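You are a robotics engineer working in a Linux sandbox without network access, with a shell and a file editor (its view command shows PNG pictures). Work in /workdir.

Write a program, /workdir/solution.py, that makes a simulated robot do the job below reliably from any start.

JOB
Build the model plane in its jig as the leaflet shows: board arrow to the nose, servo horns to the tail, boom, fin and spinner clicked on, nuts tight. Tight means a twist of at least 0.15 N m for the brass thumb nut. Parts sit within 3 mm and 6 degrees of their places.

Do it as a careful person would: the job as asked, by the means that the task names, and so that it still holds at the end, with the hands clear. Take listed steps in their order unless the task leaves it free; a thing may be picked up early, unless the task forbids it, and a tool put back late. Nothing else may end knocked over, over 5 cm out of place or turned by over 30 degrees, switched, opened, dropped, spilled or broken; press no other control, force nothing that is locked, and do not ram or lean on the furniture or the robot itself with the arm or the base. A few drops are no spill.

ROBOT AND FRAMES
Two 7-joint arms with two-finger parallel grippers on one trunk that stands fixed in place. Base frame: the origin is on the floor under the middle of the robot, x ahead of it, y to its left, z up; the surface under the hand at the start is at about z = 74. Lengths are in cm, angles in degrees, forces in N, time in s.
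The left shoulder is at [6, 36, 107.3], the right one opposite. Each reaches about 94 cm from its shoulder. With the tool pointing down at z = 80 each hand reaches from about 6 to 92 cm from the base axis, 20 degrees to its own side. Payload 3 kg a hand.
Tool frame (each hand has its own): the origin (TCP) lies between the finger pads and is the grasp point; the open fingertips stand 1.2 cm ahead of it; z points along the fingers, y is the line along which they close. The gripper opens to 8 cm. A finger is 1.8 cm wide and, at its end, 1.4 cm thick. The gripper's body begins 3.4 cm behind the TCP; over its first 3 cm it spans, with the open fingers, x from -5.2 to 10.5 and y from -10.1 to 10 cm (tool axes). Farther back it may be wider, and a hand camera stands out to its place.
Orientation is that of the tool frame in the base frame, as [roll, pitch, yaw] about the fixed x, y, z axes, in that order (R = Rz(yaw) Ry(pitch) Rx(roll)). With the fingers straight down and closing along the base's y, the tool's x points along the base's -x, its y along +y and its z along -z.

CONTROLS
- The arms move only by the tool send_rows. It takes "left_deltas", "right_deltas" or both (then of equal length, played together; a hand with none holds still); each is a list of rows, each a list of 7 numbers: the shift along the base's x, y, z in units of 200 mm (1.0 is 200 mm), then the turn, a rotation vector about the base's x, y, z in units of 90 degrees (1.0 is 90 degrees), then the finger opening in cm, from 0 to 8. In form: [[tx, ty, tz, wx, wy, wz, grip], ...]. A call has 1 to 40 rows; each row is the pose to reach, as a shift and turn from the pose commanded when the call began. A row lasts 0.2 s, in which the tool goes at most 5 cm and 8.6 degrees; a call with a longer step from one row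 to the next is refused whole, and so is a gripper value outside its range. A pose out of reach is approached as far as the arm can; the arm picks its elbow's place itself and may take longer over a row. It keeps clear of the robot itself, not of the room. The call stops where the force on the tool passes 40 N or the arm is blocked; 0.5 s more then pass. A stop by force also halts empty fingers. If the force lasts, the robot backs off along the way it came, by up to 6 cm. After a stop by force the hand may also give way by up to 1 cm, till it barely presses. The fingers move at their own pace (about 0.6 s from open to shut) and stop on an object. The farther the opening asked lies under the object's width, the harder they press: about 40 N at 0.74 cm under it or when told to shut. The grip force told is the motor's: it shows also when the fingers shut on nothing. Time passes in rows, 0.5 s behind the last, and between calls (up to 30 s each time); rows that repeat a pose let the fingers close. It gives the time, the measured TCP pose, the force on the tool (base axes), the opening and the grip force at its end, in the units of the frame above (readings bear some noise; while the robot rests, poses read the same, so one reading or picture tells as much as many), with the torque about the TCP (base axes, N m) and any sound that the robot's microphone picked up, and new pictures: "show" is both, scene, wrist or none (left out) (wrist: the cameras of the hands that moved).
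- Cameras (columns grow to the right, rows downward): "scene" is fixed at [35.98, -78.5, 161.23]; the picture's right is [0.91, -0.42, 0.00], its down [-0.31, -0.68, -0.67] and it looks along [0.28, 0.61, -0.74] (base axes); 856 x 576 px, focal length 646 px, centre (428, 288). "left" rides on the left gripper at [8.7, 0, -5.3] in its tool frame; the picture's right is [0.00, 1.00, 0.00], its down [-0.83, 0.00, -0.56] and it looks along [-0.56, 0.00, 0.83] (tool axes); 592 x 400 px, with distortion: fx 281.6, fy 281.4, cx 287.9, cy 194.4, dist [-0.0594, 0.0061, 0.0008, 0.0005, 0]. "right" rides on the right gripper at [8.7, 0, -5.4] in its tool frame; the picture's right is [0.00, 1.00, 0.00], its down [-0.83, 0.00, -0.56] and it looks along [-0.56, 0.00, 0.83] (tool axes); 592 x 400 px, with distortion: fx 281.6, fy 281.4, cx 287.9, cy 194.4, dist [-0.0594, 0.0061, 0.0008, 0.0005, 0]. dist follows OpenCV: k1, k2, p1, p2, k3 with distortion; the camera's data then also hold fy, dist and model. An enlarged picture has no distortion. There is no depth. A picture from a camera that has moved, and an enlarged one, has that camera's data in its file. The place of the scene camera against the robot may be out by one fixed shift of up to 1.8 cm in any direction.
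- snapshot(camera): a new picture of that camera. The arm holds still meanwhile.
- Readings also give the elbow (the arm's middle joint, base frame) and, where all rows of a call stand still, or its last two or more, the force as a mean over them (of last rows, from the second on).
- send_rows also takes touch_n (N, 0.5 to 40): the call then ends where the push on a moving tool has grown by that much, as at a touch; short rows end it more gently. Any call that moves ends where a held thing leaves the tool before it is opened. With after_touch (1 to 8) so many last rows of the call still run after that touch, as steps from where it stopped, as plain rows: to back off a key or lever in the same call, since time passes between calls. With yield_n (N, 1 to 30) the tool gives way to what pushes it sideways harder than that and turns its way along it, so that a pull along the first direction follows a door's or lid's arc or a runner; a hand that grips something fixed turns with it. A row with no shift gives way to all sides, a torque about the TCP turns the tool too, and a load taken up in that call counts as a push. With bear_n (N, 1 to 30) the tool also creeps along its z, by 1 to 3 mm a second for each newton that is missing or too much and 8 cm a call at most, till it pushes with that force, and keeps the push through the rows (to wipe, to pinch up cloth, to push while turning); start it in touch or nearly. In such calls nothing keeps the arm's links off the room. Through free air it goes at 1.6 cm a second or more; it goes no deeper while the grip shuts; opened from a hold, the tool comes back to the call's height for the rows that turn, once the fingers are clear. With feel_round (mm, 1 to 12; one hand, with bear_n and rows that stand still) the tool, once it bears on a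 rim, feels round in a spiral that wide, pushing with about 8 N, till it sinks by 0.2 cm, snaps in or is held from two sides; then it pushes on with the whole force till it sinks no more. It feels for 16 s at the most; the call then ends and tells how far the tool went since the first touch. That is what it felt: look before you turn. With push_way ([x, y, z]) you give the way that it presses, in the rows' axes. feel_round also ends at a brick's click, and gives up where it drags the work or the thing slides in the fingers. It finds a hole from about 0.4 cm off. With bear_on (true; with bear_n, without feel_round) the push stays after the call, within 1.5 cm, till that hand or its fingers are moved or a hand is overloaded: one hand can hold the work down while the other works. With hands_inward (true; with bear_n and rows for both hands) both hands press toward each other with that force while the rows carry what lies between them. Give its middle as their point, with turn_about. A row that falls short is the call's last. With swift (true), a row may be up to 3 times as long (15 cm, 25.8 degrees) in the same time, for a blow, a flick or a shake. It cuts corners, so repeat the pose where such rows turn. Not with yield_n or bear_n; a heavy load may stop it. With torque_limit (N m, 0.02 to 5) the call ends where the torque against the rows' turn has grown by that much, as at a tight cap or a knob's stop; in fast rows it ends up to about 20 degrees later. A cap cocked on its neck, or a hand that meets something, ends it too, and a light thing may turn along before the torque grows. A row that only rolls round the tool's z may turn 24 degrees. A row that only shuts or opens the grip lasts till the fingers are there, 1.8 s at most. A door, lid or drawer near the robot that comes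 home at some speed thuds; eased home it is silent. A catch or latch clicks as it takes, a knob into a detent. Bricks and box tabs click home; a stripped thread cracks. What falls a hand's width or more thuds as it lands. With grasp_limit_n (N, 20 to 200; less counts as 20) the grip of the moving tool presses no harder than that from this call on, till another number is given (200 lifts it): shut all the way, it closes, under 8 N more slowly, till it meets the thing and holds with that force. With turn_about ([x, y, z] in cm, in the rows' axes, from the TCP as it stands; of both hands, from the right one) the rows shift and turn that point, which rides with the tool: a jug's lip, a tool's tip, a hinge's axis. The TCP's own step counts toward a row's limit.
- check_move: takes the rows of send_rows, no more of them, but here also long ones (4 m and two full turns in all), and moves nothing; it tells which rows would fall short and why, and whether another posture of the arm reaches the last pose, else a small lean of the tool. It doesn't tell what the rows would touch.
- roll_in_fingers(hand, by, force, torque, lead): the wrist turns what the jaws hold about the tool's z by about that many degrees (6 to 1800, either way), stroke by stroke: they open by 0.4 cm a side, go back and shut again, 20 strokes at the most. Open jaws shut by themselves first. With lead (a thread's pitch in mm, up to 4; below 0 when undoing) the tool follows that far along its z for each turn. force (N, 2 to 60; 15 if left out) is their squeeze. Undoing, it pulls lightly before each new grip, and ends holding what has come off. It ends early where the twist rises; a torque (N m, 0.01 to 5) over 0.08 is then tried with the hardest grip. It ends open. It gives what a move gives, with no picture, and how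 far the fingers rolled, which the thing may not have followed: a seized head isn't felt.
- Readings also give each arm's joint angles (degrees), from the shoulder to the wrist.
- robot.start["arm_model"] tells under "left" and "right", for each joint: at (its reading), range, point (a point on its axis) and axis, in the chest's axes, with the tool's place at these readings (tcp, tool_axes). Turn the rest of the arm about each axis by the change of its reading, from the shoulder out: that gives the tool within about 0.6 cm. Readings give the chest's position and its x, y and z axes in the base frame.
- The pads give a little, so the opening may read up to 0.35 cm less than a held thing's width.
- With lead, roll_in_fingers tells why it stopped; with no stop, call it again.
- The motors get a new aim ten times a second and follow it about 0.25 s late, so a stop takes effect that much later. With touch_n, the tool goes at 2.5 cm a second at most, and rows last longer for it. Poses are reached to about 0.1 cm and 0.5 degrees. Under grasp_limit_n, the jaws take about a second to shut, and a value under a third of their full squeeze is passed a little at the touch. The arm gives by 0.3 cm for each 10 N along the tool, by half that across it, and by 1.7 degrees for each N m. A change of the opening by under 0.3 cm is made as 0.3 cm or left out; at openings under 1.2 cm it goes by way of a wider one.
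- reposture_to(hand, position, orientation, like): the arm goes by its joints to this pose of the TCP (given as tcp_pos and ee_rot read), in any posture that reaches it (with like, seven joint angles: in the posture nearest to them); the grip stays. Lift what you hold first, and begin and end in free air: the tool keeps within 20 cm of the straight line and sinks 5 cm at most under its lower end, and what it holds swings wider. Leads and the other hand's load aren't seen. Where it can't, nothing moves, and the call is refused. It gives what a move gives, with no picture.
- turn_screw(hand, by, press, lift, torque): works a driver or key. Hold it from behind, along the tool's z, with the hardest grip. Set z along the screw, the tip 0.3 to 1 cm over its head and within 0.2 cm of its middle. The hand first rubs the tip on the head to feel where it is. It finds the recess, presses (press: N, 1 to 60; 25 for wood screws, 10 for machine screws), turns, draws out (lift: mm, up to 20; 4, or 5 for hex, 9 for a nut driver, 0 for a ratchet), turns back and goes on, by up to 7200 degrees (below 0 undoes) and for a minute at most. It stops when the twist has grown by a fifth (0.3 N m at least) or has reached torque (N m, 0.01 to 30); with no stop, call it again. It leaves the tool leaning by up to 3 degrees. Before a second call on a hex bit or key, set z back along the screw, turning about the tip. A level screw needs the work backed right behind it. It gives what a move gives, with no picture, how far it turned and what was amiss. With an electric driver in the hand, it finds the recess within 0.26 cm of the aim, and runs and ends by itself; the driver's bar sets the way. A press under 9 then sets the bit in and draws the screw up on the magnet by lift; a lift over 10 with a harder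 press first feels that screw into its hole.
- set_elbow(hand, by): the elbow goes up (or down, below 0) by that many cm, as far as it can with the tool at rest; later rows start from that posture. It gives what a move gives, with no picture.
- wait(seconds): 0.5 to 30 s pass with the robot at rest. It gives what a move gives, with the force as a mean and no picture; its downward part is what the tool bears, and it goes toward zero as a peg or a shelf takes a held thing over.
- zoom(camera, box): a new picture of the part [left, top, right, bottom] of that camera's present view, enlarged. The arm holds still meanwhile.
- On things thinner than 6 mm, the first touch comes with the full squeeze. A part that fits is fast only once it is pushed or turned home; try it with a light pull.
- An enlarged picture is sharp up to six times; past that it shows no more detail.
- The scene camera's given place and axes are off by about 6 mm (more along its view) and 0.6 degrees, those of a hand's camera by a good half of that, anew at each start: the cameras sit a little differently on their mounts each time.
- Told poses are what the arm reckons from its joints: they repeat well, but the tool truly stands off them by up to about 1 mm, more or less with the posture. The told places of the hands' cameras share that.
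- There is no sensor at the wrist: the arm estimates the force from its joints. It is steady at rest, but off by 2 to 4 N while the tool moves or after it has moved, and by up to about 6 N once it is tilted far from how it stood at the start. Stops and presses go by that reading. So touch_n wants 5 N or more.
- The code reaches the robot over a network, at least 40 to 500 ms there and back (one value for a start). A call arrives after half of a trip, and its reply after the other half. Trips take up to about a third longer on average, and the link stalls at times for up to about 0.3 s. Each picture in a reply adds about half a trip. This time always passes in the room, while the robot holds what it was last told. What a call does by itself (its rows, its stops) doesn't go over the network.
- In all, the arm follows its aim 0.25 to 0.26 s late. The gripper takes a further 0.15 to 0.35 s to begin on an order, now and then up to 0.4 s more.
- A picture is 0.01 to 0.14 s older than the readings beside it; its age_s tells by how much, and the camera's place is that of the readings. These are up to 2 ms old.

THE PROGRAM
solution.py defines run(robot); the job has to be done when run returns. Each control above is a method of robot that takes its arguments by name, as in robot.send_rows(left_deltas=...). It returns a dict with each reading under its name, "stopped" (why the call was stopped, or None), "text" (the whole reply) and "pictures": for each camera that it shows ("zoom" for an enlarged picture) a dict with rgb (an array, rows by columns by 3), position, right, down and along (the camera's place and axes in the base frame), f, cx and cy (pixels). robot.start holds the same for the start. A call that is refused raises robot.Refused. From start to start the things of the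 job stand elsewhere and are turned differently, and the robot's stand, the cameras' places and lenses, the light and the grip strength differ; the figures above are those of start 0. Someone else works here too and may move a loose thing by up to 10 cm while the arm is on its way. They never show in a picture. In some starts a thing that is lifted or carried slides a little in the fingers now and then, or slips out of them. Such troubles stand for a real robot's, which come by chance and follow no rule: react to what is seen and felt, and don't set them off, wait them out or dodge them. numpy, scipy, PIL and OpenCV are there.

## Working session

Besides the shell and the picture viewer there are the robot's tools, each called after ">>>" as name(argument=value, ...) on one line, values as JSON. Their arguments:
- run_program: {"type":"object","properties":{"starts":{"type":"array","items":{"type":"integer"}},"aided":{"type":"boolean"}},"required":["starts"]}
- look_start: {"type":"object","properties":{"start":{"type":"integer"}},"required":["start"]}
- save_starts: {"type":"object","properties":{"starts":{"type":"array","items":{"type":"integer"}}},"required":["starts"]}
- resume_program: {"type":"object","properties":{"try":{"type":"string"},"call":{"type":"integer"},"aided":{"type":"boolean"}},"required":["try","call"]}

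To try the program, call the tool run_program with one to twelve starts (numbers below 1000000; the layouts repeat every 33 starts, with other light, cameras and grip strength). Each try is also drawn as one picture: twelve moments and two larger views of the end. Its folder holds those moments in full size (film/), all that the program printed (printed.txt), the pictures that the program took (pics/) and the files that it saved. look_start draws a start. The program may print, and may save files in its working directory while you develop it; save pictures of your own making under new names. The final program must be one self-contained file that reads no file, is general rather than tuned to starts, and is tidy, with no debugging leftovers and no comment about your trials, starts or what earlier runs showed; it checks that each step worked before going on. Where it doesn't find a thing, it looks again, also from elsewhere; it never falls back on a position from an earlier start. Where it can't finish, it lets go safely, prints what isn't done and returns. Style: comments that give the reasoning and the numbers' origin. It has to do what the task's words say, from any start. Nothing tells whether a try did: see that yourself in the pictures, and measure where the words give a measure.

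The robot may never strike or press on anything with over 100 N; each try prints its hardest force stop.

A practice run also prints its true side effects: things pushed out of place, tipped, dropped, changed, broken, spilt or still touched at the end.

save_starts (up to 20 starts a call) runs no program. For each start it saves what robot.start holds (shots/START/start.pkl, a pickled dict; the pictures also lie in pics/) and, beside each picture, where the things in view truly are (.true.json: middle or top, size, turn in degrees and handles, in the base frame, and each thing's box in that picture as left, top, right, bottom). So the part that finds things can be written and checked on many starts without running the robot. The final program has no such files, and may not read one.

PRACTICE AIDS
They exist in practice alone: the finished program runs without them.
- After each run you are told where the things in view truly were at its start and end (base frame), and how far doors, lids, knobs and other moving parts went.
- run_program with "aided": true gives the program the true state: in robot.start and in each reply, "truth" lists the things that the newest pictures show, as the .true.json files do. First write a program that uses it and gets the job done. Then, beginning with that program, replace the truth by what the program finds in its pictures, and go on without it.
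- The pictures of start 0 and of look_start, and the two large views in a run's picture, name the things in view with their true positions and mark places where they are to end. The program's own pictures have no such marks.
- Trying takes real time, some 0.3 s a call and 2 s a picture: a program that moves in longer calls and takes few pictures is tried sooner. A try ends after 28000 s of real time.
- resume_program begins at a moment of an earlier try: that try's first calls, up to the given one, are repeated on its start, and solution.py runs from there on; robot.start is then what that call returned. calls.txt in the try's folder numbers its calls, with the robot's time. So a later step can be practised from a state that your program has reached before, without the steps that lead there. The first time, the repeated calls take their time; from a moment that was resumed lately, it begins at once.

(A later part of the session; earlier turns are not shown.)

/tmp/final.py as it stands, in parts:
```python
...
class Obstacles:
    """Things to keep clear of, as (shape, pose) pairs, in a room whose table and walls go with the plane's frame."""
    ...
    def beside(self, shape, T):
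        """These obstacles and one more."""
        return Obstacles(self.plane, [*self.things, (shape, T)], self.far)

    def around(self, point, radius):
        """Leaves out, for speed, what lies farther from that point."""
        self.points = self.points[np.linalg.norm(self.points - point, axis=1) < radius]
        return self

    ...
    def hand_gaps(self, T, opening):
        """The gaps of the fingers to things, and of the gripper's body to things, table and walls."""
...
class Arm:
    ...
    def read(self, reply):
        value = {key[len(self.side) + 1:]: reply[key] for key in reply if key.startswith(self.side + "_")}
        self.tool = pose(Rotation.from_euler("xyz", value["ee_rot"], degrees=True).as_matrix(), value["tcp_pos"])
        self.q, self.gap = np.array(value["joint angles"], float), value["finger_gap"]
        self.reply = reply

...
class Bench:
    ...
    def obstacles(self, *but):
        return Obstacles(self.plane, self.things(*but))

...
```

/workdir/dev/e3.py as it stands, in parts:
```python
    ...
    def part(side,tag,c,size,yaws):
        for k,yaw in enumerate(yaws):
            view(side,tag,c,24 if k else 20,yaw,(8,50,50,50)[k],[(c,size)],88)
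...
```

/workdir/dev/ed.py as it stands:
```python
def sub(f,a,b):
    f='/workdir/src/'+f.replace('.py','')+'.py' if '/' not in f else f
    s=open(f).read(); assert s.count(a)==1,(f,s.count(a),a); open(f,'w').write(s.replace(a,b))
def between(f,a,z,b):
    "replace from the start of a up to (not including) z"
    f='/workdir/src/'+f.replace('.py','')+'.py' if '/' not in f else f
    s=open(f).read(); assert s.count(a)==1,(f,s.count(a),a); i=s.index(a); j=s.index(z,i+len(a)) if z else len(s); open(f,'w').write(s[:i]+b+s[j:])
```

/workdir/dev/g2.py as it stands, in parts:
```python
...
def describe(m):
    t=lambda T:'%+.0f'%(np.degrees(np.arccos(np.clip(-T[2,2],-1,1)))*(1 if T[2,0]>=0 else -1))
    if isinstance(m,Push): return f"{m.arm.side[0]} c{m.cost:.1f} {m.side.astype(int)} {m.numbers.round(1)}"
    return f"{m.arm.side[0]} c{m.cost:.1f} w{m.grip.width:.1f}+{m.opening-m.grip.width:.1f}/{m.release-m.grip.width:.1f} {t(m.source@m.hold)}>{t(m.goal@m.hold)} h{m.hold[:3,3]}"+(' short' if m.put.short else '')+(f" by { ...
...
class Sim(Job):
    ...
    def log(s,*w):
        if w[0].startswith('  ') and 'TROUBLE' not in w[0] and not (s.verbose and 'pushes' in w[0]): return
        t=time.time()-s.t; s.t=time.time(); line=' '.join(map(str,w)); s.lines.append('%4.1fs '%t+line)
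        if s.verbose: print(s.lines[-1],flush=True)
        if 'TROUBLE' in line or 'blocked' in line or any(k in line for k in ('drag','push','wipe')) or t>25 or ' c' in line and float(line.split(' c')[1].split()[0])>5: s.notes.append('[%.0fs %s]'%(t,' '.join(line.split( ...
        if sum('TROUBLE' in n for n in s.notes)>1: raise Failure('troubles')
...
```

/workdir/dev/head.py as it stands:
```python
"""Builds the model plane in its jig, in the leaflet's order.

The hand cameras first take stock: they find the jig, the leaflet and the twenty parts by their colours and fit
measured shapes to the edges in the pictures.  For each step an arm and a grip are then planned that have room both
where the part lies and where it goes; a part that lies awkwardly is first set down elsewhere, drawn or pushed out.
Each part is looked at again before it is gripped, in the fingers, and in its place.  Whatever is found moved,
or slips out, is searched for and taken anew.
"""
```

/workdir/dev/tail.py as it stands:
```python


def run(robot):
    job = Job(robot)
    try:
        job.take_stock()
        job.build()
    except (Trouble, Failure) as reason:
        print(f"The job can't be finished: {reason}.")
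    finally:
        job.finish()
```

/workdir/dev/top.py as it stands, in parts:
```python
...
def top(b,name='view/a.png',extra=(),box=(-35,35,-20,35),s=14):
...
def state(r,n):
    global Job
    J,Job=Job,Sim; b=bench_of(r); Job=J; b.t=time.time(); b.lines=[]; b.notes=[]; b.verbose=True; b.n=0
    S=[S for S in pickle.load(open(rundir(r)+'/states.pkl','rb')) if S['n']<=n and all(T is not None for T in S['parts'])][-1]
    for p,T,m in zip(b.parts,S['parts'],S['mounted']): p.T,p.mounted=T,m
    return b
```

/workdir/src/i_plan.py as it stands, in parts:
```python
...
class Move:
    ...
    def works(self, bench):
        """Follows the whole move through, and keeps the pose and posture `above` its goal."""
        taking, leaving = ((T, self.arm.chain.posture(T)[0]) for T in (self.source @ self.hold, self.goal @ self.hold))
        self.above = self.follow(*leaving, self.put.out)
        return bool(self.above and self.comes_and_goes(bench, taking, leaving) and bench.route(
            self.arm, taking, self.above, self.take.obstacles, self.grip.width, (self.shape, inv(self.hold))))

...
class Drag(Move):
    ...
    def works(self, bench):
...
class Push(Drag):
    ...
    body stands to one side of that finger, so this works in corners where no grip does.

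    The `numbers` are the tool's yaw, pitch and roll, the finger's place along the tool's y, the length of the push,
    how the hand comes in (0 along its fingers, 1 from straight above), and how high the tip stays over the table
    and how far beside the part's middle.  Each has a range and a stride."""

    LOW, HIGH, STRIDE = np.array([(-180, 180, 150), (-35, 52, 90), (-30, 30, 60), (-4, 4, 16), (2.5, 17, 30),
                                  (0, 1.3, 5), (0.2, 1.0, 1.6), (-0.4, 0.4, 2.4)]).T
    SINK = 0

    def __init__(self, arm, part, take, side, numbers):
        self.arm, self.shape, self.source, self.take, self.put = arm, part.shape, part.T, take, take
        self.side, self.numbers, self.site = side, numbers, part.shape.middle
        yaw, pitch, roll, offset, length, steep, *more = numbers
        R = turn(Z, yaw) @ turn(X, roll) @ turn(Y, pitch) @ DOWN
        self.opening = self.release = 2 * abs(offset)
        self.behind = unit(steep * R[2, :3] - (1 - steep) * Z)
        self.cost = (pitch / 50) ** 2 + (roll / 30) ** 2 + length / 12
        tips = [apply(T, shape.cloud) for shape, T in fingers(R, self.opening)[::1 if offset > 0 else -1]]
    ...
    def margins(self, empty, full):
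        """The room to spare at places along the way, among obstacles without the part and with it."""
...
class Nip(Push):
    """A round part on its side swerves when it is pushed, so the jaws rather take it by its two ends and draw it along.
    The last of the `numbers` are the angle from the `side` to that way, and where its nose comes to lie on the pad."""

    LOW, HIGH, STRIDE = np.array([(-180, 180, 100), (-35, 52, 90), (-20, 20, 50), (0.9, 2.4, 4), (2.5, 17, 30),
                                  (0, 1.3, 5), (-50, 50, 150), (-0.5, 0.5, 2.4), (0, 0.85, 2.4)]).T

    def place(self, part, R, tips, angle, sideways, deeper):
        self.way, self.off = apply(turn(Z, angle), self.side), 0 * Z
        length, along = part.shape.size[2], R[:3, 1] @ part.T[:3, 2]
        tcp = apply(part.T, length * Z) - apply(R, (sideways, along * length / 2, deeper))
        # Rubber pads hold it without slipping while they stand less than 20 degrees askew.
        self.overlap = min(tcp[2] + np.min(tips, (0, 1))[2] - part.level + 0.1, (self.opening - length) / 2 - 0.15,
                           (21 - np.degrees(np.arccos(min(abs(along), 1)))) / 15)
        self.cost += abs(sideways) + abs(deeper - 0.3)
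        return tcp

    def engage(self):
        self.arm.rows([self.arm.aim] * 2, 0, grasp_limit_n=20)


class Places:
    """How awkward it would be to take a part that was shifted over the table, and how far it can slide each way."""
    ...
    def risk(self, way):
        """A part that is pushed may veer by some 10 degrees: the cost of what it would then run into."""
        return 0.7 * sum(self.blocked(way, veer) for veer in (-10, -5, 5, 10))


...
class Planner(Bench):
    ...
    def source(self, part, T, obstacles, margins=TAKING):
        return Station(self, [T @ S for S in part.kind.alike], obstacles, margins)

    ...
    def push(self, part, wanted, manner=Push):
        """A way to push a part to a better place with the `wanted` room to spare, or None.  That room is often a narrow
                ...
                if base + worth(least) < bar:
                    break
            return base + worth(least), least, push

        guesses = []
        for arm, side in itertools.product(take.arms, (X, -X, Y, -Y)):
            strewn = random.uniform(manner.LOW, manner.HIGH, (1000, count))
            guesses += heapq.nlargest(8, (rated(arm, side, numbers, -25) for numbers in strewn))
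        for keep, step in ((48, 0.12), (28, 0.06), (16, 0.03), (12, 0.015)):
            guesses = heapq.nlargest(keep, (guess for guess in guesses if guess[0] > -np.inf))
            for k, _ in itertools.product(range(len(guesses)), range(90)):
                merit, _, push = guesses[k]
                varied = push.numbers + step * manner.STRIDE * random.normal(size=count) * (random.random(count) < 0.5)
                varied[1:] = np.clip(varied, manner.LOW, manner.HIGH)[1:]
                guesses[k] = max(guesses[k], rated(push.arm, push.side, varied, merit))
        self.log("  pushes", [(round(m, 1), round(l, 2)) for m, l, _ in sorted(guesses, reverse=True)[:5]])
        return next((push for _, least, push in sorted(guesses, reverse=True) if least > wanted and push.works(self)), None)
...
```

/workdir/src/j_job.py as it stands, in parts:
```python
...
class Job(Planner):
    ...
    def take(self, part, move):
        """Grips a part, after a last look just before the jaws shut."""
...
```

```bash
cd /workdir && cat src/c_vision.py src/d_find.py
```

```text
# ----------------------------------------------------------------------------------------------
# Pictures, and fitting a shape's edges to them.
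# ----------------------------------------------------------------------------------------------

TABLE = 74.0

# Colours against the bare table's (which counts as grey of value 1): hue and its tolerance in degrees,
# then the spans of saturation and value.  Taken from the parts' pixels under different lights.
PAINTS = {"white": (0, 180, -1, 0.2, 1.27, 99), "black": (0, 180, -1, 2, 0, 0.42), "slate": (0, 180, -1, 0.22, 0.25, 0.78),
          "grey": (0, 180, -1, 0.22, 0.3, 0.88), "yellow": (47, 9, 0.5, 2, 0.3, 99), "brass": (46, 10, 0.42, 2, 0.2, 99),
          "orange": (19, 8, 0.42, 2, 0.3, 99), "red": (0, 11, 0.42, 2, 0.25, 99), "card": (31, 8, 0.24, 0.54, 0.6, 99),
          "wood": (32, 10, 0.26, 0.7, 0.25, 99), "purple": (262, 20, 0.17, 2, 0.3, 99), "blue": (221, 17, 0.35, 2, 0.25, 99),
          "mint": (135, 28, 0.11, 0.4, 0.8, 99), "green": (138, 22, 0.36, 2, 0.3, 99)}


def ramp(value, edge, width):
    return np.clip((value - edge) / width + 0.5, 0, 1)


class Camera:
    """What is known about one camera: how it sits against its told place, and how it shows the table's grey."""

    def __init__(self):
        self.error, self.cast = np.eye(4), None


class Picture:
    """One picture as from a plain pinhole camera.  T is the camera's pose: x right, y down, z ahead."""

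    def __init__(self, data, camera, hand=()):
        rgb = np.ascontiguousarray(data["rgb"][:, :, :3])
        self.height, self.width = rgb.shape[:2]
        # The told centre counts from the picture's corner, OpenCV from the first pixel's middle.
        self.f, self.centre = float(data["f"]), np.array([data["cx"], data["cy"]], float) - 0.5
        if data.get("dist") is not None:
            K = np.array([[self.f, 0, self.centre[0]], [0, data.get("fy", self.f), self.centre[1]], [0, 0, 1]])
            plain = K.copy()
            plain[1, 1] = self.f
            maps = cv2.initUndistortRectifyMap(K, np.array(data["dist"], float), None, plain,
                                               (self.width, self.height), cv2.CV_32FC1)
            rgb = cv2.remap(rgb, *maps, cv2.INTER_CUBIC, borderMode=cv2.BORDER_REPLICATE)
        self.rgb, self.camera, self.hand = rgb, camera, list(hand)
        axes = np.array([data["right"], data["down"], data["along"]], float).T
        self.told = pose(Rotation.from_matrix(axes).as_matrix(), data["position"])

    @property
    def T(self):
        return self.told @ self.camera.error

    @property
    def eye(self):
        return self.T[:3, 3]

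    @cached_property
    def smooth(self):
        return cv2.GaussianBlur(self.rgb.astype(np.float32), (0, 0), 0.8)

    def scale(self, point):
        """Pixels to the cm at that point."""
        return self.f / max(apply(inv(self.T), point)[2], 3)

    def pixels(self, local):
        """Where points given in the camera's frame show."""
        return self.centre + self.f * local[..., :2] / np.maximum(local[..., 2:], 1e-3)

    def project(self, points):
        return self.pixels(apply(inv(self.T), points))

    def inside(self, uv, border=0):
        return (uv[..., 0] >= border) & (uv[..., 0] <= self.width - 1 - border) \
            & (uv[..., 1] >= border) & (uv[..., 1] <= self.height - 1 - border)

    def on_level(self, uv, z):
        """The points at height z that show at these pixels."""
        uv = np.asarray(uv, float)
        rays = np.concatenate([(uv - self.centre) / self.f, np.ones(uv.shape[:-1] + (1,))], -1) @ self.T[:3, :3].T
        return self.eye + rays * (z - self.eye[2]) / np.minimum(rays[..., 2:], -1e-3)

    def covered(self, things, grown=0):
        """A mask of the pixels that these (shape, pose) pairs cover, grown by so many pixels."""
        mask = np.zeros((self.height, self.width), np.uint8)
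        for shape, T in things:
            M = inv(self.T) @ T
            for solid in shape.solids:
                local = apply(M, solid.points)
                front, back = local[local[:, 2] >= 1], local[local[:, 2] < 1]
                if len(front):
                    # What reaches behind the camera is cut off 1 cm ahead of it.
                    ends = front[:, None]
                    cuts = ends + (back - ends) * (ends[..., 2:] - 1) / (ends[..., 2:] - back[:, 2:])
                    uv = self.pixels(np.vstack([front, cuts.reshape(-1, 3)]))
                    cv2.fillConvexPoly(mask, cv2.convexHull((uv * 8).astype(np.int32)), 1, cv2.LINE_8, 3)
        return cv2.dilate(mask, np.ones((2 * grown + 1,) * 2, np.uint8)) > 0

    def paints(self, hidden):
        """For each paint, how well each pixel agrees with it (0 to 255).  Most of what isn't hidden is table."""
        rgb = cv2.GaussianBlur(self.rgb.astype(np.float32), (0, 0), 0.6) + 1
        few, bare = rgb[::6, ::6], ~hidden[::6, ::6] | hidden.all()
        if self.camera.cast is None:
            self.camera.cast = np.median(few[bare] / few[bare].mean(1, keepdims=True), axis=0)
        few = few / self.camera.cast
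        bare &= np.ptp(few, axis=2) < 0.2 * few.max(2)
        # The table's brightness varies with shadows: take the median over a third of a radian round each pixel.
        level = np.where(bare, few.max(2), np.median(few.max(2)[bare]) if bare.any() else 128)
        level = cv2.medianBlur(np.clip(level, 1, 255).astype(np.uint8), int(self.f / 36) * 2 + 1)
        level = cv2.resize(level.astype(np.float32), (self.width, self.height))
        hue, saturation, value = cv2.split(cv2.cvtColor(rgb / self.camera.cast / level[..., None], cv2.COLOR_RGB2HSV))
        # A white part in the plane's shade is only brighter than that shade: what is left when spots under 3.3 cm go.
        size = int(3.3 * self.f / max(self.eye[2] - TABLE, 10))
        greys = np.where(hidden | (saturation > 0.3), 9, value)
        shade = cv2.morphologyEx(greys, cv2.MORPH_OPEN, np.ones((size, size), np.uint8))
        values = {"white": value / np.clip(shade + 0.08, 0.5, 1)}
        return {name: (255 * ramp(tolerance, np.abs((hue - h + 180) % 360 - 180), 5 if tolerance < 180 else 1e-3)
                       * ramp(saturation, s0, 0.08) * ramp(s1, saturation, 0.08)
                       * ramp(values.get(name, value), v0, 0.15 * v0 + 1e-3) * ramp(v1, value, 0.15)).astype(np.uint8)
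                for name, (h, tolerance, s0, s1, v0, v1) in PAINTS.items()}


class Trace:
    """The edges of a shape that should show in a picture, and the steps in colour found beside them.

    `reach` is how many pixels to either side are searched; `others` are (shape, pose) pairs that may hide it.
    """

    def __init__(self, picture, shape, T, reach, others=(), most=500, region=None):
        self.picture = picture
        M = inv(picture.T) @ T
        eye = inv(M)[:3, 3]
        rays = unit(eye - shape.at)
        c1, c2 = np.sum(shape.n1 * rays, 1), np.sum(shape.n2 * rays, 1)
        i = np.flatnonzero(np.where(shape.smooth, c1 * c2 < 0, np.maximum(c1, c2) > 0.1))
        if region is not None:
            i = i[region(shape.at[i])]
        local = apply(M, shape.at[i])
        uv = picture.pixels(local)
        seen = (local[:, 2] > 1) & picture.inside(uv, 4)
        i, local, uv = i[seen], local[seen], uv[seen]
        tangent = picture.pixels(local + shape.along[i] @ M[:3, :3].T * shape.length[i, None]) - uv
        run = np.cumsum(np.linalg.norm(tangent, axis=1))
        spacing = max(2.5, run[-1] / (1.5 * most)) if len(run) else 1
        pick = np.flatnonzero(np.diff(np.floor(run / spacing), prepend=0) > 0)
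        pick = pick[~shape.hides(eye, shape.at[i[pick]])]
        for other, place in [*others, *picture.hand]:
            N = inv(place) @ T
            pick = pick[~other.hides(apply(N, eye), apply(N, shape.at[i[pick]]), other.slack)]
        self.index = i[pick]
        self.at, self.uv, self.tangent = shape.at[self.index], uv[pick], unit(tangent[pick])
        self.outline = (c1 * c2)[self.index] < 0
        self.normal = self.tangent[:, ::-1] * (1, -1)
        self._search(int(np.ceil(reach)) + 1)

    def _search(self, reach, keep=4):
        n = len(self.at)
        self.offset, self.strength = np.zeros((n, keep)), np.zeros((n, keep))
        if not n:
            return
        s = np.arange(-reach - 1, reach + 2)
        line = self.uv[:, None] + s[None, :, None] * self.normal[:, None]
        profile = sum(cv2.remap(self.picture.smooth, (line + k * self.tangent[:, None]).astype(np.float32), None,
                                cv2.INTER_LINEAR, borderMode=cv2.BORDER_REPLICATE) for k in (-1.5, 0, 1.5)) / 3
        step = np.linalg.norm(profile[:, 2:] - profile[:, :-2], axis=2) / (2 * np.sqrt(3))
        before, here, after = step[:, :-2], step[:, 1:-1], step[:, 2:]
        # A peak counts by how far it stands over its flanks, which leaves out soft shadows.
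        padded = np.pad(step, ((0, 0), (3, 3)), mode="edge")
        flank = (padded[:, 1:-7] + padded[:, 7:-1]) / 2
        peak = np.where((here >= before) & (here > after), np.maximum(here - 0.7 * flank, 0), 0)
        best = np.argsort(-peak, axis=1)[:, :keep]
        fine = 0.5 * (before - after) / np.minimum(before - 2 * here + after, -1e-6)
        rows = np.arange(n)[:, None]
        self.offset[:, :best.shape[1]] = best - (reach - 1) + np.clip(fine[rows, best], -0.5, 0.5)
        # Grain gives steps of under 1 grey level a pixel; from about 4 on, a step is surely an edge.
        self.strength[:, :best.shape[1]] = peak[rows, best] ** 2 / (peak[rows, best] ** 2 + 2.0 ** 2)

    def misfit(self, M, sigma):
        """For the shape at pose M in the camera's frame: each point's distance to its edge in pixels,
        how much to trust that, and the distance's derivative by the point's place in the camera's frame."""
        local = apply(M, self.at)
        moved = np.sum((self.picture.pixels(local) - self.uv) * self.normal, 1)
        gaps = self.offset - moved[:, None]
        chance = self.strength * np.exp(-0.5 * (gaps / sigma) ** 2)
        total = chance.sum(1)
        gap = (chance * gaps).sum(1) / (total + 1e-12)
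        scale = self.picture.f / local[:, 2:]
        slope = np.c_[self.normal * scale, -np.sum(self.normal * local[:, :2], 1, keepdims=True) * scale / local[:, 2:]]
        return gap, total / (total + 0.25), slope

    def support(self, M, sigma=1.0):
        """For each point, how surely an edge lies within about sigma pixels of it (0 to 1)."""
        moved = np.sum((self.picture.pixels(apply(M, self.at)) - self.uv) * self.normal, 1)
        return (self.strength * np.exp(-0.5 * ((self.offset - moved[:, None]) / sigma) ** 2)).max(1)


class Fit:
    """A shape's pose, moved so that its edges fall on those in the pictures.

    `spread` says how far off the pose T may be: three shifts and three angles, in `axes`, about `pivot`.
    `slack` is how far beside each edge to search (cm).  Afterwards `T` is the pose, `moved` the nudge that led
    to it, `covariance` that nudge's, and `support` the share of the `count` edge points that were found.
    """

    def __init__(self, shape, T, pictures, spread, slack, axes=np.eye(4), pivot=None, others=(), region=None):
        middle = apply(T, shape.middle) if pivot is None else pivot
        spread = np.r_[spread[:3], np.radians(spread[3:])]
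        self.T, self.frame, self.moved, self.covariance = T, pose(axes, middle), np.zeros(6), np.diag(spread ** 2)
        self.support, self.count, self.proof = 0.0, 0, 0.0
        reach = slack
        while True:
            traces = [Trace(p, shape, self.T, min(reach * p.scale(middle) + 2, 70), others, region=region) for p in pictures]
            traces = [t for t in traces if len(t.at) >= 8]
            if not traces:
                return
            # The shapes are right to about 0.15 mm, and no edge is found to better than a pixel.
            floor = [max(1.0, 0.015 * t.picture.scale(middle)) for t in traces]
            sigmas = [max(low, reach * t.picture.scale(middle) / 3) for low, t in zip(floor, traces)]
            if reach == slack:
                self.moved = self._guess(traces, sigmas, spread, slack)
                sigmas = [max(low, sigma / 2) for low, sigma in zip(floor, sigmas)]
            for _ in range(5):
                self.T = self.frame @ nudge(self.moved) @ inv(self.frame) @ T
                H, b = np.diag(spread ** -2), -self.moved / spread ** 2
                for t, sigma in zip(traces, sigmas):
                    gap, trust, J = self._slopes(t, sigma)
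                    # Errors along an edge go together: a picture is worth some 40 separate measurements.
                    weight = trust * min(1, 40 / len(gap)) / (sigma / 2) ** 2
                    # An outline that is 0.06 mm too wide all round shows just like one that is nearer.
                    swell = np.sum(unit(t.uv - t.uv.mean(0)) * t.normal, 1) * 0.006 * t.picture.scale(middle)
                    pull = (J - np.outer(swell, (swell * weight) @ J) / (swell ** 2 @ weight + 1)).T * weight
                    H, b = H + pull @ J, b + pull @ gap
                self.moved += np.linalg.solve(H, b)
            self.T = self.frame @ nudge(self.moved) @ inv(self.frame) @ T
            if reach < slack and sigmas == floor:
                break
            reach /= 2.5
        found = np.concatenate([t.support(inv(t.picture.T) @ self.T, 1.3 * sigma) for t, sigma in zip(traces, sigmas)])
        self.support, self.count, self.covariance = found.mean(), len(found), np.linalg.inv(H)
        # A glimpse of a few edge points proves little: by chance, a fifth of them meet some edge.
        self.proof = self.support + (0.2 - self.support) / (1 + self.count / (20 * shape.radius))

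    def _slopes(self, trace, sigma):
        to_camera = inv(trace.picture.T)
        gap, trust, slope = trace.misfit(to_camera @ self.T, sigma)
        slope = slope @ (to_camera @ self.frame)[:3, :3]
        return gap, trust, np.c_[slope, np.cross(apply(inv(self.frame) @ self.T, trace.at) - self.moved[:3], slope)]

    def _guess(self, traces, sigmas, spread, slack):
        """The best of many trial nudges, lest an edge be drawn to its neighbour."""
        lever = np.linalg.norm(apply(inv(self.frame) @ self.T, traces[0].at), axis=1).mean()
        size = np.minimum(spread, slack / 2 / np.array([1, 1, 1, lever, lever, lever]))
        draws = size * np.random.default_rng(0).normal(size=(600, 6)) * np.linspace(0, 1.2, 600)[:, None] ** 0.5
        score = -0.5 * np.sum((draws / spread) ** 2, 1)
        for t, sigma in zip(traces, sigmas):
            few = slice(None, None, len(t.at) // 150 + 1)
            moved = draws @ self._slopes(t, sigma)[2][few].T
            near = t.strength[few] * np.exp(-2 * ((t.offset[few] - moved[..., None]) / sigma) ** 2)
            score += near.max(2).mean(1) * min(len(t.at), 100)
        return draws[score.argmax()]


# ----------------------------------------------------------------------------------------------
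# Finding things by their colours.
# ----------------------------------------------------------------------------------------------

class View:
    """A picture's colours, with the pixels struck out that known things cover."""

    def __init__(self, picture, known):
        self.picture = picture
        self.hidden = picture.covered([*known, *picture.hand], 2)
        self.paints = np.array(list(picture.paints(self.hidden).values()))

    def strike(self, shape, T):
        self.hidden |= self.picture.covered([(shape, T)], 2)

    def sample(self, paint, points):
        """How well the pixels at these points agree with the paints of these numbers, and whether they are in view."""
        T = self.picture.T.astype(points.dtype)
        uv = self.picture.pixels((points - T[:3, 3]) @ T[:3, :3])
        inside = self.picture.inside(uv)
        u, v = np.where(inside, np.moveaxis(uv, -1, 0) + 0.5, 0).astype(int)
        seen = inside & ~self.hidden[v, u]
        return seen * self.paints[paint, v, u] / np.float32(255), seen

    def blobs(self, paint, z, area):
        """The patches of that paint, taken to lie at height z: how unlike the area (cm2) each is, and its middle."""
        mask = (self.paints[list(PAINTS).index(paint)] > 127) & ~self.hidden
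        _, _, stats, centres = cv2.connectedComponentsWithStats(mask.astype(np.uint8))
        points = self.picture.on_level(centres[1:], z)
        depth = np.maximum(apply(inv(self.picture.T), points)[:, 2], 1)
        unlike = np.abs(np.log(stats[1:, cv2.CC_STAT_AREA] * (depth / self.picture.f) ** 2 / area))
        return [blob for blob in zip(unlike, points) if blob[0] < 2.3]


class Pattern:
    """Coloured spots on a shape in one way of lying, to be laid over views.  It is anchored at the middle of its
    `key` paint, or of the patch on one `side` where that paint shows as two."""

    def __init__(self, shape, rest, key, spots=350, side=0):
        area = sum(solid.hull.area for solid in shape.solids)
        points, normals, paints = shape.surface(np.sqrt(area / spots))
        sky = apply(inv(rest), [*ring(0, 0, 40, 28, 6), (0, 0, 50)])
        open_sky = np.mean([~shape.hides(eye, points + 0.02 * normals) for eye in sky], 0)
        points, normals = apply(rest, points), normals @ rest[:3, :3].T
        keep = np.array([paint in PAINTS for paint in paints]) & (open_sky > 0.2)
        self.points, self.normals = points[keep], normals[keep]
        self.paint = np.array([list(PAINTS).index(paint) for paint in paints[keep]])
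        # Open faces show their paint best, and a small patch of another paint tells more than its size.
        self.weight = open_sky[keep] ** 2
        self.weight /= np.sqrt(np.bincount(self.paint, self.weight))[self.paint]
        self.weight /= self.weight.sum()
        keyed = (paints[keep] == key) * (np.clip(self.normals[:, 2], 0, 1) + 0.1) * open_sky[keep] \
            * (side * self.points[:, 1] >= 0)
        self.shape, self.rest, self.key, self.shows = shape, rest, key, keyed.any()
        if self.shows:
            self.anchor, self.area = keyed @ self.points / keyed.sum(), keyed.sum() * area / spots

    def placed(self, x, y, z, yaw):
        return shift(x, y, z) @ turn(Z, np.degrees(yaw)) @ shift(*-self.anchor[:2]) @ self.rest

    def tally(self, views, R, anchors):
        """For rows of turns, and of places for the anchor: the weight of the spots that show their paint,
        and of those that show at all."""
        R = R.astype(np.float32).swapaxes(1, 2)
        points = (self.points - self.anchor).astype(np.float32) @ R + anchors[:, None].astype(np.float32)
        normals = self.normals.astype(np.float32) @ R
        right, seen = np.zeros((2, len(R)))
        for view in views:
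            facing = (normals @ unit(view.picture.eye - points.mean(1)).astype(np.float32)[..., None])[..., 0]
            weight = self.weight * np.maximum(facing, 0)
            agree, shows = view.sample(self.paint, points)
            right += np.sum(weight * agree, 1)
            seen += np.sum(weight * shows, 1)
        return right, seen

    def agreement(self, views, trials, z):
        """The tally for rows of (x, y, yaw) on the level z."""
        return self.tally(views, spin(Z, trials[:, 2]), np.c_[trials[:, :2], np.full(len(trials), z + self.anchor[2])])

    def slanted(self, views, T, random):
        """The merit and pose of the best that comes of shifting and tipping the pose T, at random and ever less."""
        M = T @ inv(self.rest) @ shift(*self.anchor)
        views = [v for v in views if v.picture.inside(v.picture.project(M[:3, 3]), -40)]
        for size in (0.4, 0.3, 0.3, 0.2, 0.15, 0.1, 0.07, 0.05):
            draws = size * random.normal(size=(150, 6)) * np.linspace(0, 1, 150)[:, None] ** 0.5
            R = Rotation.from_rotvec(draws[:, 3:]).as_matrix() @ M[:3, :3]
            anchors = M[:3, 3] + draws[:, :3] * (1, 1, 2) * min(self.shape.radius, 3)
            right, seen = self.tally(views, R, anchors)
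            i = np.argmax(right - 0.5 * seen)
            M = pose(R[i], anchors[i])
        return right[i] - 0.5 * seen[i], M @ shift(*-self.anchor) @ self.rest

    def search(self, views, seed, z, yaws):
        """The best places near the seed, each turned another way: (merit, share of the spots that agree, pose)."""
        at = np.r_[seed[:2], z + self.anchor[2]]
        views = [v for v in views if v.picture.inside(v.picture.project(at), -40)]
        trials = np.c_[np.tile(seed[:2], (len(yaws), 1)), yaws]
        right, seen = self.agreement(views, trials, z)
        merit = right - 0.5 * seen
        peaks = np.flatnonzero((merit >= np.roll(merit, 1)) & (merit >= np.roll(merit, -1)) & (right > 0.3 * seen))
        steps = np.array(list(itertools.product((0, -1, 1), repeat=3)), float)
        radius = np.linalg.norm(self.points - self.anchor, axis=1).max()
        found = []
        for best in trials[peaks[np.argsort(-merit[peaks])[:3]]]:
            for step in min(0.25 * radius, 1.2) * np.array([1, 1, 0.7, 0.5, 0.3, 0.2, 0.1]):
                near = best + steps * (step, step, step / radius)
                right, seen = self.agreement(views, near, z)
                i = np.argmax(right - 0.5 * seen)
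                best = near[i]
            found.append((right[i] - 0.5 * seen[i], right[i] / (seen[i] + 0.03), self.placed(*best[:2], z, best[2])))
        return found


def candidates(patterns, views, z, allowed):
    """Places on the level z where one of the patterns fits the views, best first."""
    found = []
    for pattern in patterns:
        seeds = []
        blobs = [blob for view in views for blob in view.blobs(pattern.key, z + pattern.anchor[2], pattern.area)]
        for _, point in sorted(blobs, key=lambda blob: blob[0]):
            if allowed(point) and all(np.linalg.norm(point - seed) > 0.5 + 0.2 * pattern.shape.radius for seed in seeds):
                seeds.append(point)
        for seed in seeds[:12]:
            found += pattern.search(views, seed, z, np.radians(np.arange(0, 360, 10)))
    return sorted(found, key=lambda f: -f[0])
```

```bash
cd /workdir && timeout 570 tail --pid=$(pgrep -f "xargs -P2" | head -1) -f /dev/null; cat sims.out
```

```text
047_start236 270s 32 moves ok [6s bridge drag l c6.5] [2s motor drag r c5.3] [44s propeller push l c1.3] [40s spinner nip r c0.9] [94s spinner blocked by red-tipped] [39s spinner nip r c2.2] [2s boom move l c5.5]
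044_start150 80s 26 moves ok [43s spinner nip r c2.0] [2s boom move l c5.7]
047_start203 376s 32 moves ok [7s bridge drag l c4.5] [68s thumb nut push r c1.6] [4s motor drag r c2.8] [47s propeller push l c1.1] [117s spinner blocked by red-tipped] [96s spinner push r c2.5] [2s boom move l c5.5]
039_start132 123s 29 moves ok [65s thumb nut push l c1.7]
```

```bash
cd /workdir && p=$(pgrep -f "xargs -P2" | head -1); [ -n "$p" ] && timeout 570 tail --pid=$p -f /dev/null; cat sims.out
```

```text
047_start236 270s 32 moves ok [6s bridge drag l c6.5] [2s motor drag r c5.3] [44s propeller push l c1.3] [40s spinner nip r c0.9] [94s spinner blocked by red-tipped] [39s spinner nip r c2.2] [2s boom move l c5.5]
044_start150 80s 26 moves ok [43s spinner nip r c2.0] [2s boom move l c5.7]
047_start203 376s 32 moves ok [7s bridge drag l c4.5] [68s thumb nut push r c1.6] [4s motor drag r c2.8] [47s propeller push l c1.1] [117s spinner blocked by red-tipped] [96s spinner push r c2.5] [2s boom move l c5.5]
039_start132 123s 29 moves ok [65s thumb nut push l c1.7]
044_start170 278s 32 moves ok [8s bridge drag l c4.1] [3s motor drag r c2.7] [44s propeller push l c1.3] [40s spinner nip r c1.1] [103s spinner blocked by red-tipped] [36s spinner nip r c1.8] [2s boom move l c5.5]
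039_start135 237s 29 moves ok [121s spacer blocked by bridge] [53s spacer push l c4.0] [6s spinner drag r c6.1] [2s boom move l c5.9]
043_start149 121s 27 moves ok [61s spacer push l c4.7]
044_start174 273s 29 moves ok [55s spacer push r c1.2] [156s bridge move l c0.5] [9s motor drag l c5.2]
044_start171 384s 30 moves ok [7s bridge drag l c4.6] [196s thumb nut] [24s propeller push l c2.1] [115s spinner push l c1.9] [3s boom move l c5.2] [4s fin move r c6.1]
047_start179 102s 30 moves ok [2s propeller drag l c2.3] [41s spinner nip r c2.2]
```

```bash
cd /workdir && p=$(pgrep -f "xargs -P2" | head -1); [ -n "$p" ] && timeout 300 tail --pid=$p -f /dev/null; tail -4 sims.out; cat > dev/t203.py <<'E'
import os
exec(open('/workdir/dev/top.py').read())
K=int(os.environ['K'])
for seed in range(3):
    b=state('049_start203',341); b.random=np.random.default_rng(seed+3*K)
    st=b.steps[-1]; sp=st.part
    t=time.process_time(); p=b.push(sp,0.1,Nip); print(describe(p) if p else None,time.process_time()-t)
    if p:
        empty = Obstacles(b.plane, p.take.obstacles.things, 0.8); full=empty.beside(sp.shape,sp.T)
        M=list(p.margins(empty,full)); print('overlap %.2f slack %.2f gaps %.2f arm %.2f'%(M[0],min(M[1:-2:2]),min(M[2:-2:2]),min(M[-2:])), np.round(full.hand_gaps(p.source@p.hold,p.opening),2))
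E
(K=0 python dev/t203.py > /tmp/o0 2>&1 & K=1 python dev/t203.py > /tmp/o1 2>&1; wait); cat /tmp/o0 /tmp/o1 | sed 's/np.float64//g'
```

```text
047_start176 54s 27 moves ok [7s bridge drag l c5.8]
047_start177 62s 28 moves ok [3s battery drag l c3.9]
047_start180 65s 27 moves ok [12s propeller drag l c5.1]
047_start178 149s 30 moves ok [62s spacer push r c1.9] [3s motor drag l c4.4] [3s propeller drag l c4.5] [32s fin move r c5.3]
40.7s   pushes [((4.5), (0.19)), ((3.6), (0.07)), ((3.6), (0.07)), ((3.3), (0.07)), ((3.1), (0.1))]
r c1.3 [ 0 -1  0] [-6.4 21.   6.2  1.8  2.5  0.1 18.9 -0.3  0.8] 39.919020166
overlap 0.19 slack 0.21 gaps 0.21 arm 0.50 [0.14 0.31]
44.1s   pushes [((3.9), (0.16)), ((3.9), (0.09)), ((2.9), (0.09)), ((2.7), (0.07)), ((2.3), (-0.06))]
r c1.2 [ 0 -1  0] [-9.1 18.8  6.4  1.9  2.6  0.8 13.2 -0.3  0.8] 43.220898999000006
overlap 0.17 slack 2.31 gaps 0.16 arm 0.43 [0.16 0.3 ]
39.9s   pushes [((4.6), (0.17)), ((3.4), (0.04)), ((3.3), (0.05)), ((2.7), (0.07)), ((2.2), (0.03))]
r c1.2 [ 0 -1  0] [-5.5 19.7  5.8  1.8  2.5  0.5 23.3 -0.2  0.8] 38.967700189
overlap 0.17 slack 1.11 gaps 0.17 arm 0.45 [0.1  0.27]
39.6s   pushes [((4.1), (0.15)), ((2.8), (0.08)), ((2.6), (0.06)), ((2.4), (-0.05)), ((2.1), (0.05))]
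r c1.2 [ 0 -1  0] [-7.9 18.5  6.   2.   2.5  0.8 18.6 -0.2  0.8] 38.879401318
overlap 0.17 slack 2.10 gaps 0.15 arm 0.43 [0.29 0.25]
42.6s   pushes [((4.7), (0.1)), ((4.5), (0.19)), ((4.4), (0.16)), ((3.4), (0.06)), ((3.2), (0.03))]
r c2.2 [ 0 -1  0] [-9.4 25.  10.5  1.8  9.6  0.8  7.1 -0.5  0.8] 41.100472997000004
overlap 0.10 slack 0.87 gaps 0.11 arm 0.59 [0.05 0.69]
41.6s   pushes [((5.9), (0.13)), ((4.5), (0.11)), ((3.8), (0.07)), ((2.9), (0.01)), ((2.2), (-0.06))]
r c2.2 [ 0 -1  0] [-5.6 24.4  7.7  1.7  9.7  0.7 10.3 -0.5  0.8] 40.69017902
overlap 0.13 slack 0.16 gaps 0.13 arm 0.60 [0.06 0.43]
```

```bash
cd /workdir && cat > dev/pc.py <<'E'
def push(self, part, wanted, manner=Push):
        places, random, count = Places(self, part), self.random, len(manner.LOW)
        take = self.source(part, part.T, self.obstacles(part))
        empty = Obstacles(self.plane, take.obstacles.things, 0.8).around(places.middle, 36)
        full = empty.beside(part.shape, part.T).around(places.middle, 24)

        def worth(room):
            return 12 * room + 1.5 * (room > wanted)

        def rated(arm, side, numbers, bar):
            push = manner(arm, part, take, side, numbers)
            way = (push.goal - push.source)[:3, 3]
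            gain, least = places.gain(way), 0.6
            base = min(gain, 5) - push.cost - places.risk(way) if gain > 0.2 * places.here else -np.inf
            for margin in push.margins(empty, full) if base > -np.inf else ():
                least = min(least, margin)
                if base + worth(least) < bar:
                    break
            return base + worth(least), least, push

        guesses = []
        for arm, side in itertools.product(take.arms, (X, -X, Y, -Y)):
            strewn = random.uniform(manner.LOW, manner.HIGH, (1000, count))
            guesses += heapq.nlargest(8, (rated(arm, side, numbers, -25) for numbers in strewn))
        for keep, step, rounds in PH:
            guesses = heapq.nlargest(keep, (guess for guess in guesses if guess[0] > -np.inf))
            for k in range(len(guesses)):
                first = guesses[k][2].numbers
                trail = [first]
                for _ in range(rounds):
                    merit, _, push = guesses[k]
                    varied = push.numbers + step * manner.STRIDE * random.normal(size=count) * (random.random(count) < 0.5)
                    if MOM and random.random() < 0.5: varied += random.random() * (push.numbers - trail[-4:][0])
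                    varied[1:] = np.clip(varied, manner.LOW, manner.HIGH)[1:]
                    guesses[k] = max(guesses[k], rated(push.arm, push.side, varied, merit))
                    if guesses[k][2] is not push: trail.append(varied)
        self.log("  pushes", [(round(m, 1), round(l, 2)) for m, l, _ in sorted(guesses, reverse=True)[:5]])
        return next((push for _, least, push in sorted(guesses, reverse=True) if least > wanted and push.works(self)), None)
Planner.push=push
E
cat > dev/t203.py <<'E'
import os
exec(open('/workdir/dev/top.py').read()); exec(open('/workdir/dev/pc.py').read())
K=int(os.environ['K'])
PH=((48, 0.12,90), (28, 0.06,90), (16, 0.03,90), (12, 0.015,90),(6,0.007,200)); MOM=K
for seed in range(4):
    b=state('049_start203',341); b.random=np.random.default_rng(seed)
    st=b.steps[-1]; sp=st.part
    t=time.process_time(); p=b.push(sp,0.1,Nip); print(describe(p) if p else None,time.process_time()-t)
E
(K=0 python dev/t203.py > /tmp/o0 2>&1 & K=1 python dev/t203.py > /tmp/o1 2>&1; wait); cat /tmp/o0 /tmp/o1 | sed 's/np.float64//g'
```

```text
40.0s   pushes [((6.1), (0.14)), ((5.6), (0.1)), ((5.4), (0.12)), ((4.6), (0.19)), ((3.4), (0.09))]
r c2.1 [ 0 -1  0] [-6.5 24.6  7.5  2.2  9.2  0.7  9.6 -0.5  0.8] 40.276824709
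46.5s   pushes [((5.9), (0.13)), ((5.7), (0.11)), ((4.2), (0.19)), ((3.0), (0.1)), ((2.8), (0.08))]
r c2.2 [ 0 -1  0] [-6.3 23.9  5.9  1.9 10.3  0.7  9.6 -0.5  0.8] 46.608054686
44.4s   pushes [((5.7), (0.1)), ((5.5), (0.1)), ((4.6), (0.17)), ((3.0), (0.09)), ((2.7), (0.07))]
r c2.2 [ 0 -1  0] [-5.1 23.5  4.9  1.7 11.   0.7 10.4 -0.5  0.8] 44.59497590299999
40.2s   pushes [((4.1), (0.15)), ((2.9), (0.09)), ((2.8), (0.08)), ((2.7), (0.07)), ((2.5), (-0.04))]
r c1.2 [ 0 -1  0] [-7.9 18.5  6.   2.   2.5  0.8 18.6 -0.2  0.8] 40.225041965
44.2s   pushes [((4.8), (0.22)), ((3.5), (0.06)), ((3.5), (0.06)), ((2.3), (-0.07)), ((2.0), (-0.11))]
r c1.3 [ 0 -1  0] [-4.5 21.8  3.5  2.3  2.5  0.6 16.2 -0.3  0.8] 44.026710589000004
43.4s   pushes [((6.0), (0.16)), ((4.6), (0.12)), ((4.5), (0.11)), ((3.0), (0.09)), ((2.9), (0.04))]
r c2.3 [ 0 -1  0] [-6.4 24.9  8.7  1.8 11.6  0.7 10.2 -0.5  0.8] 43.204349927
45.8s   pushes [((3.8), (0.08)), ((3.4), (0.09)), ((3.2), (0.03)), ((3.0), (0.1)), ((3.0), (-0.01))]
None 45.24421349400001
46.0s   pushes [((2.7), (0.09)), ((2.6), (0.1)), ((2.3), (-0.03)), ((1.8), (-0.12)), ((1.7), (-0.13))]
None 45.76038942299999
```

```bash
cd /workdir && cat > /tmp/e7.py <<'E'
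exec(open('/workdir/dev/ed.py').read())
sub('i_plan','''    SINK = 0

''','''    SINK, GUESSES = 0, 1000

''')
sub('i_plan','''(-0.5, 0.5, 2.4), (0, 0.85, 2.4)]).T
''','''(-0.5, 0.5, 2.4), (0, 0.85, 2.4)]).T
    # Only a fifth of all yaws suit it.
    GUESSES = 5000
''')
sub('i_plan','(1000, count))','(manner.GUESSES, count))')
sub('i_plan','''(12, 0.015)):''','''(12, 0.015), (8, 0.01), (6, 0.005)):''')
sub('i_plan','''        # Rubber pads hold it without slipping while they stand less than 20 degrees askew.
''','''        # The range for `deeper` keeps the nose's tip under the pad, or it would duck out.  Rubber pads hold it
        # without slipping while they stand less than 20 degrees askew.
''')
E
python /tmp/e7.py; cat > dev/t203.py <<'E'
import os
exec(open('/workdir/dev/top.py').read())
K=int(os.environ['K'])
for seed in range(4):
    b=state('049_start203',341); b.random=np.random.default_rng(seed+4*K)
    st=b.steps[-1]; sp=st.part
    t=time.process_time(); p=b.push(sp,0.1,Nip); print(describe(p) if p else None,time.process_time()-t)
E
(K=0 python dev/t203.py > /tmp/o0 2>&1 & K=1 python dev/t203.py > /tmp/o1 2>&1; wait); cat /tmp/o0 /tmp/o1 | sed 's/np.float64//g'
```

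```text
61.7s   pushes [((6.0), (0.14)), ((2.9), (0.08)), ((2.8), (0.08)), ((2.7), (0.1)), ((2.6), (0.05))]
r c2.1 [ 0 -1  0] [-5.1 24.3  7.9  1.8  9.3  0.7 10.8 -0.5  0.8] 61.793579533999996
62.2s   pushes [((6.1), (0.16)), ((6.1), (0.14)), ((6.1), (0.14)), ((4.5), (0.19)), ((3.8), (0.08))]
r c2.3 [ 0 -1  0] [-7.1 24.8  8.2  1.8 11.5  0.7  9.9 -0.5  0.8] 62.16522799799999
58.9s   pushes [((5.3), (0.24)), ((5.0), (0.21)), ((3.9), (0.09)), ((2.9), (0.08)), ((2.8), (0.08))]
r c0.9 [ 0 -1  0] [-3.2 19.6  1.4  2.   2.5  0.5 15.1 -0.   0.8] 58.42540207299999
58.0s   pushes [((6.2), (0.15)), ((6.2), (0.17)), ((6.0), (0.14)), ((5.8), (0.13)), ((5.8), (0.13))]
r c2.1 [ 0 -1  0] [-6.2 24.9  8.6  1.8  8.9  0.7 11.5 -0.5  0.8] 57.55117080900001
65.4s   pushes [((5.9), (0.13)), ((5.7), (0.1)), ((4.5), (0.1)), ((3.8), (0.06)), ((2.4), (-0.04))]
r c2.2 [ 0 -1  0] [-4.9 24.3  8.   1.9  9.7  0.7  9.7 -0.5  0.8] 64.79993475
62.7s   pushes [((5.8), (0.11)), ((3.8), (0.09)), ((2.9), (0.09)), ((2.5), (0.04)), ((2.3), (-0.07))]
r c2.1 [ 0 -1  0] [-5.4 23.7  4.7  2.3  9.4  0.7  9.5 -0.5  0.8] 62.29767706
57.7s   pushes [((5.8), (0.12)), ((5.6), (0.17)), ((5.6), (0.1)), ((3.0), (0.09)), ((2.3), (-0.03))]
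r c2.2 [ 0 -1  0] [-8.7 24.8  9.   1.7  9.7  0.5  7.8 -0.5  0.8] 57.786394947999995
57.8s   pushes [((6.4), (0.17)), ((6.1), (0.14)), ((3.7), (0.06)), ((3.7), (0.06)), ((2.5), (-0.04))]
r c2.2 [ 0 -1  0] [-7.1 25.   8.1  1.8  9.7  0.7  9.5 -0.5  0.8] 57.88371129000001
```

```bash
cd /workdir && mkdir -p bak/c18 && cp src/*.py bak/c18/ && python dev/final.py && cp solution.py bak/final_c18.py && python -c "import ast;ast.parse(open('solution.py').read())"
```

```text
unused in place {'R'}
never used: set() attributes: set()
unknown: set()
2710 lines, longest 125
```

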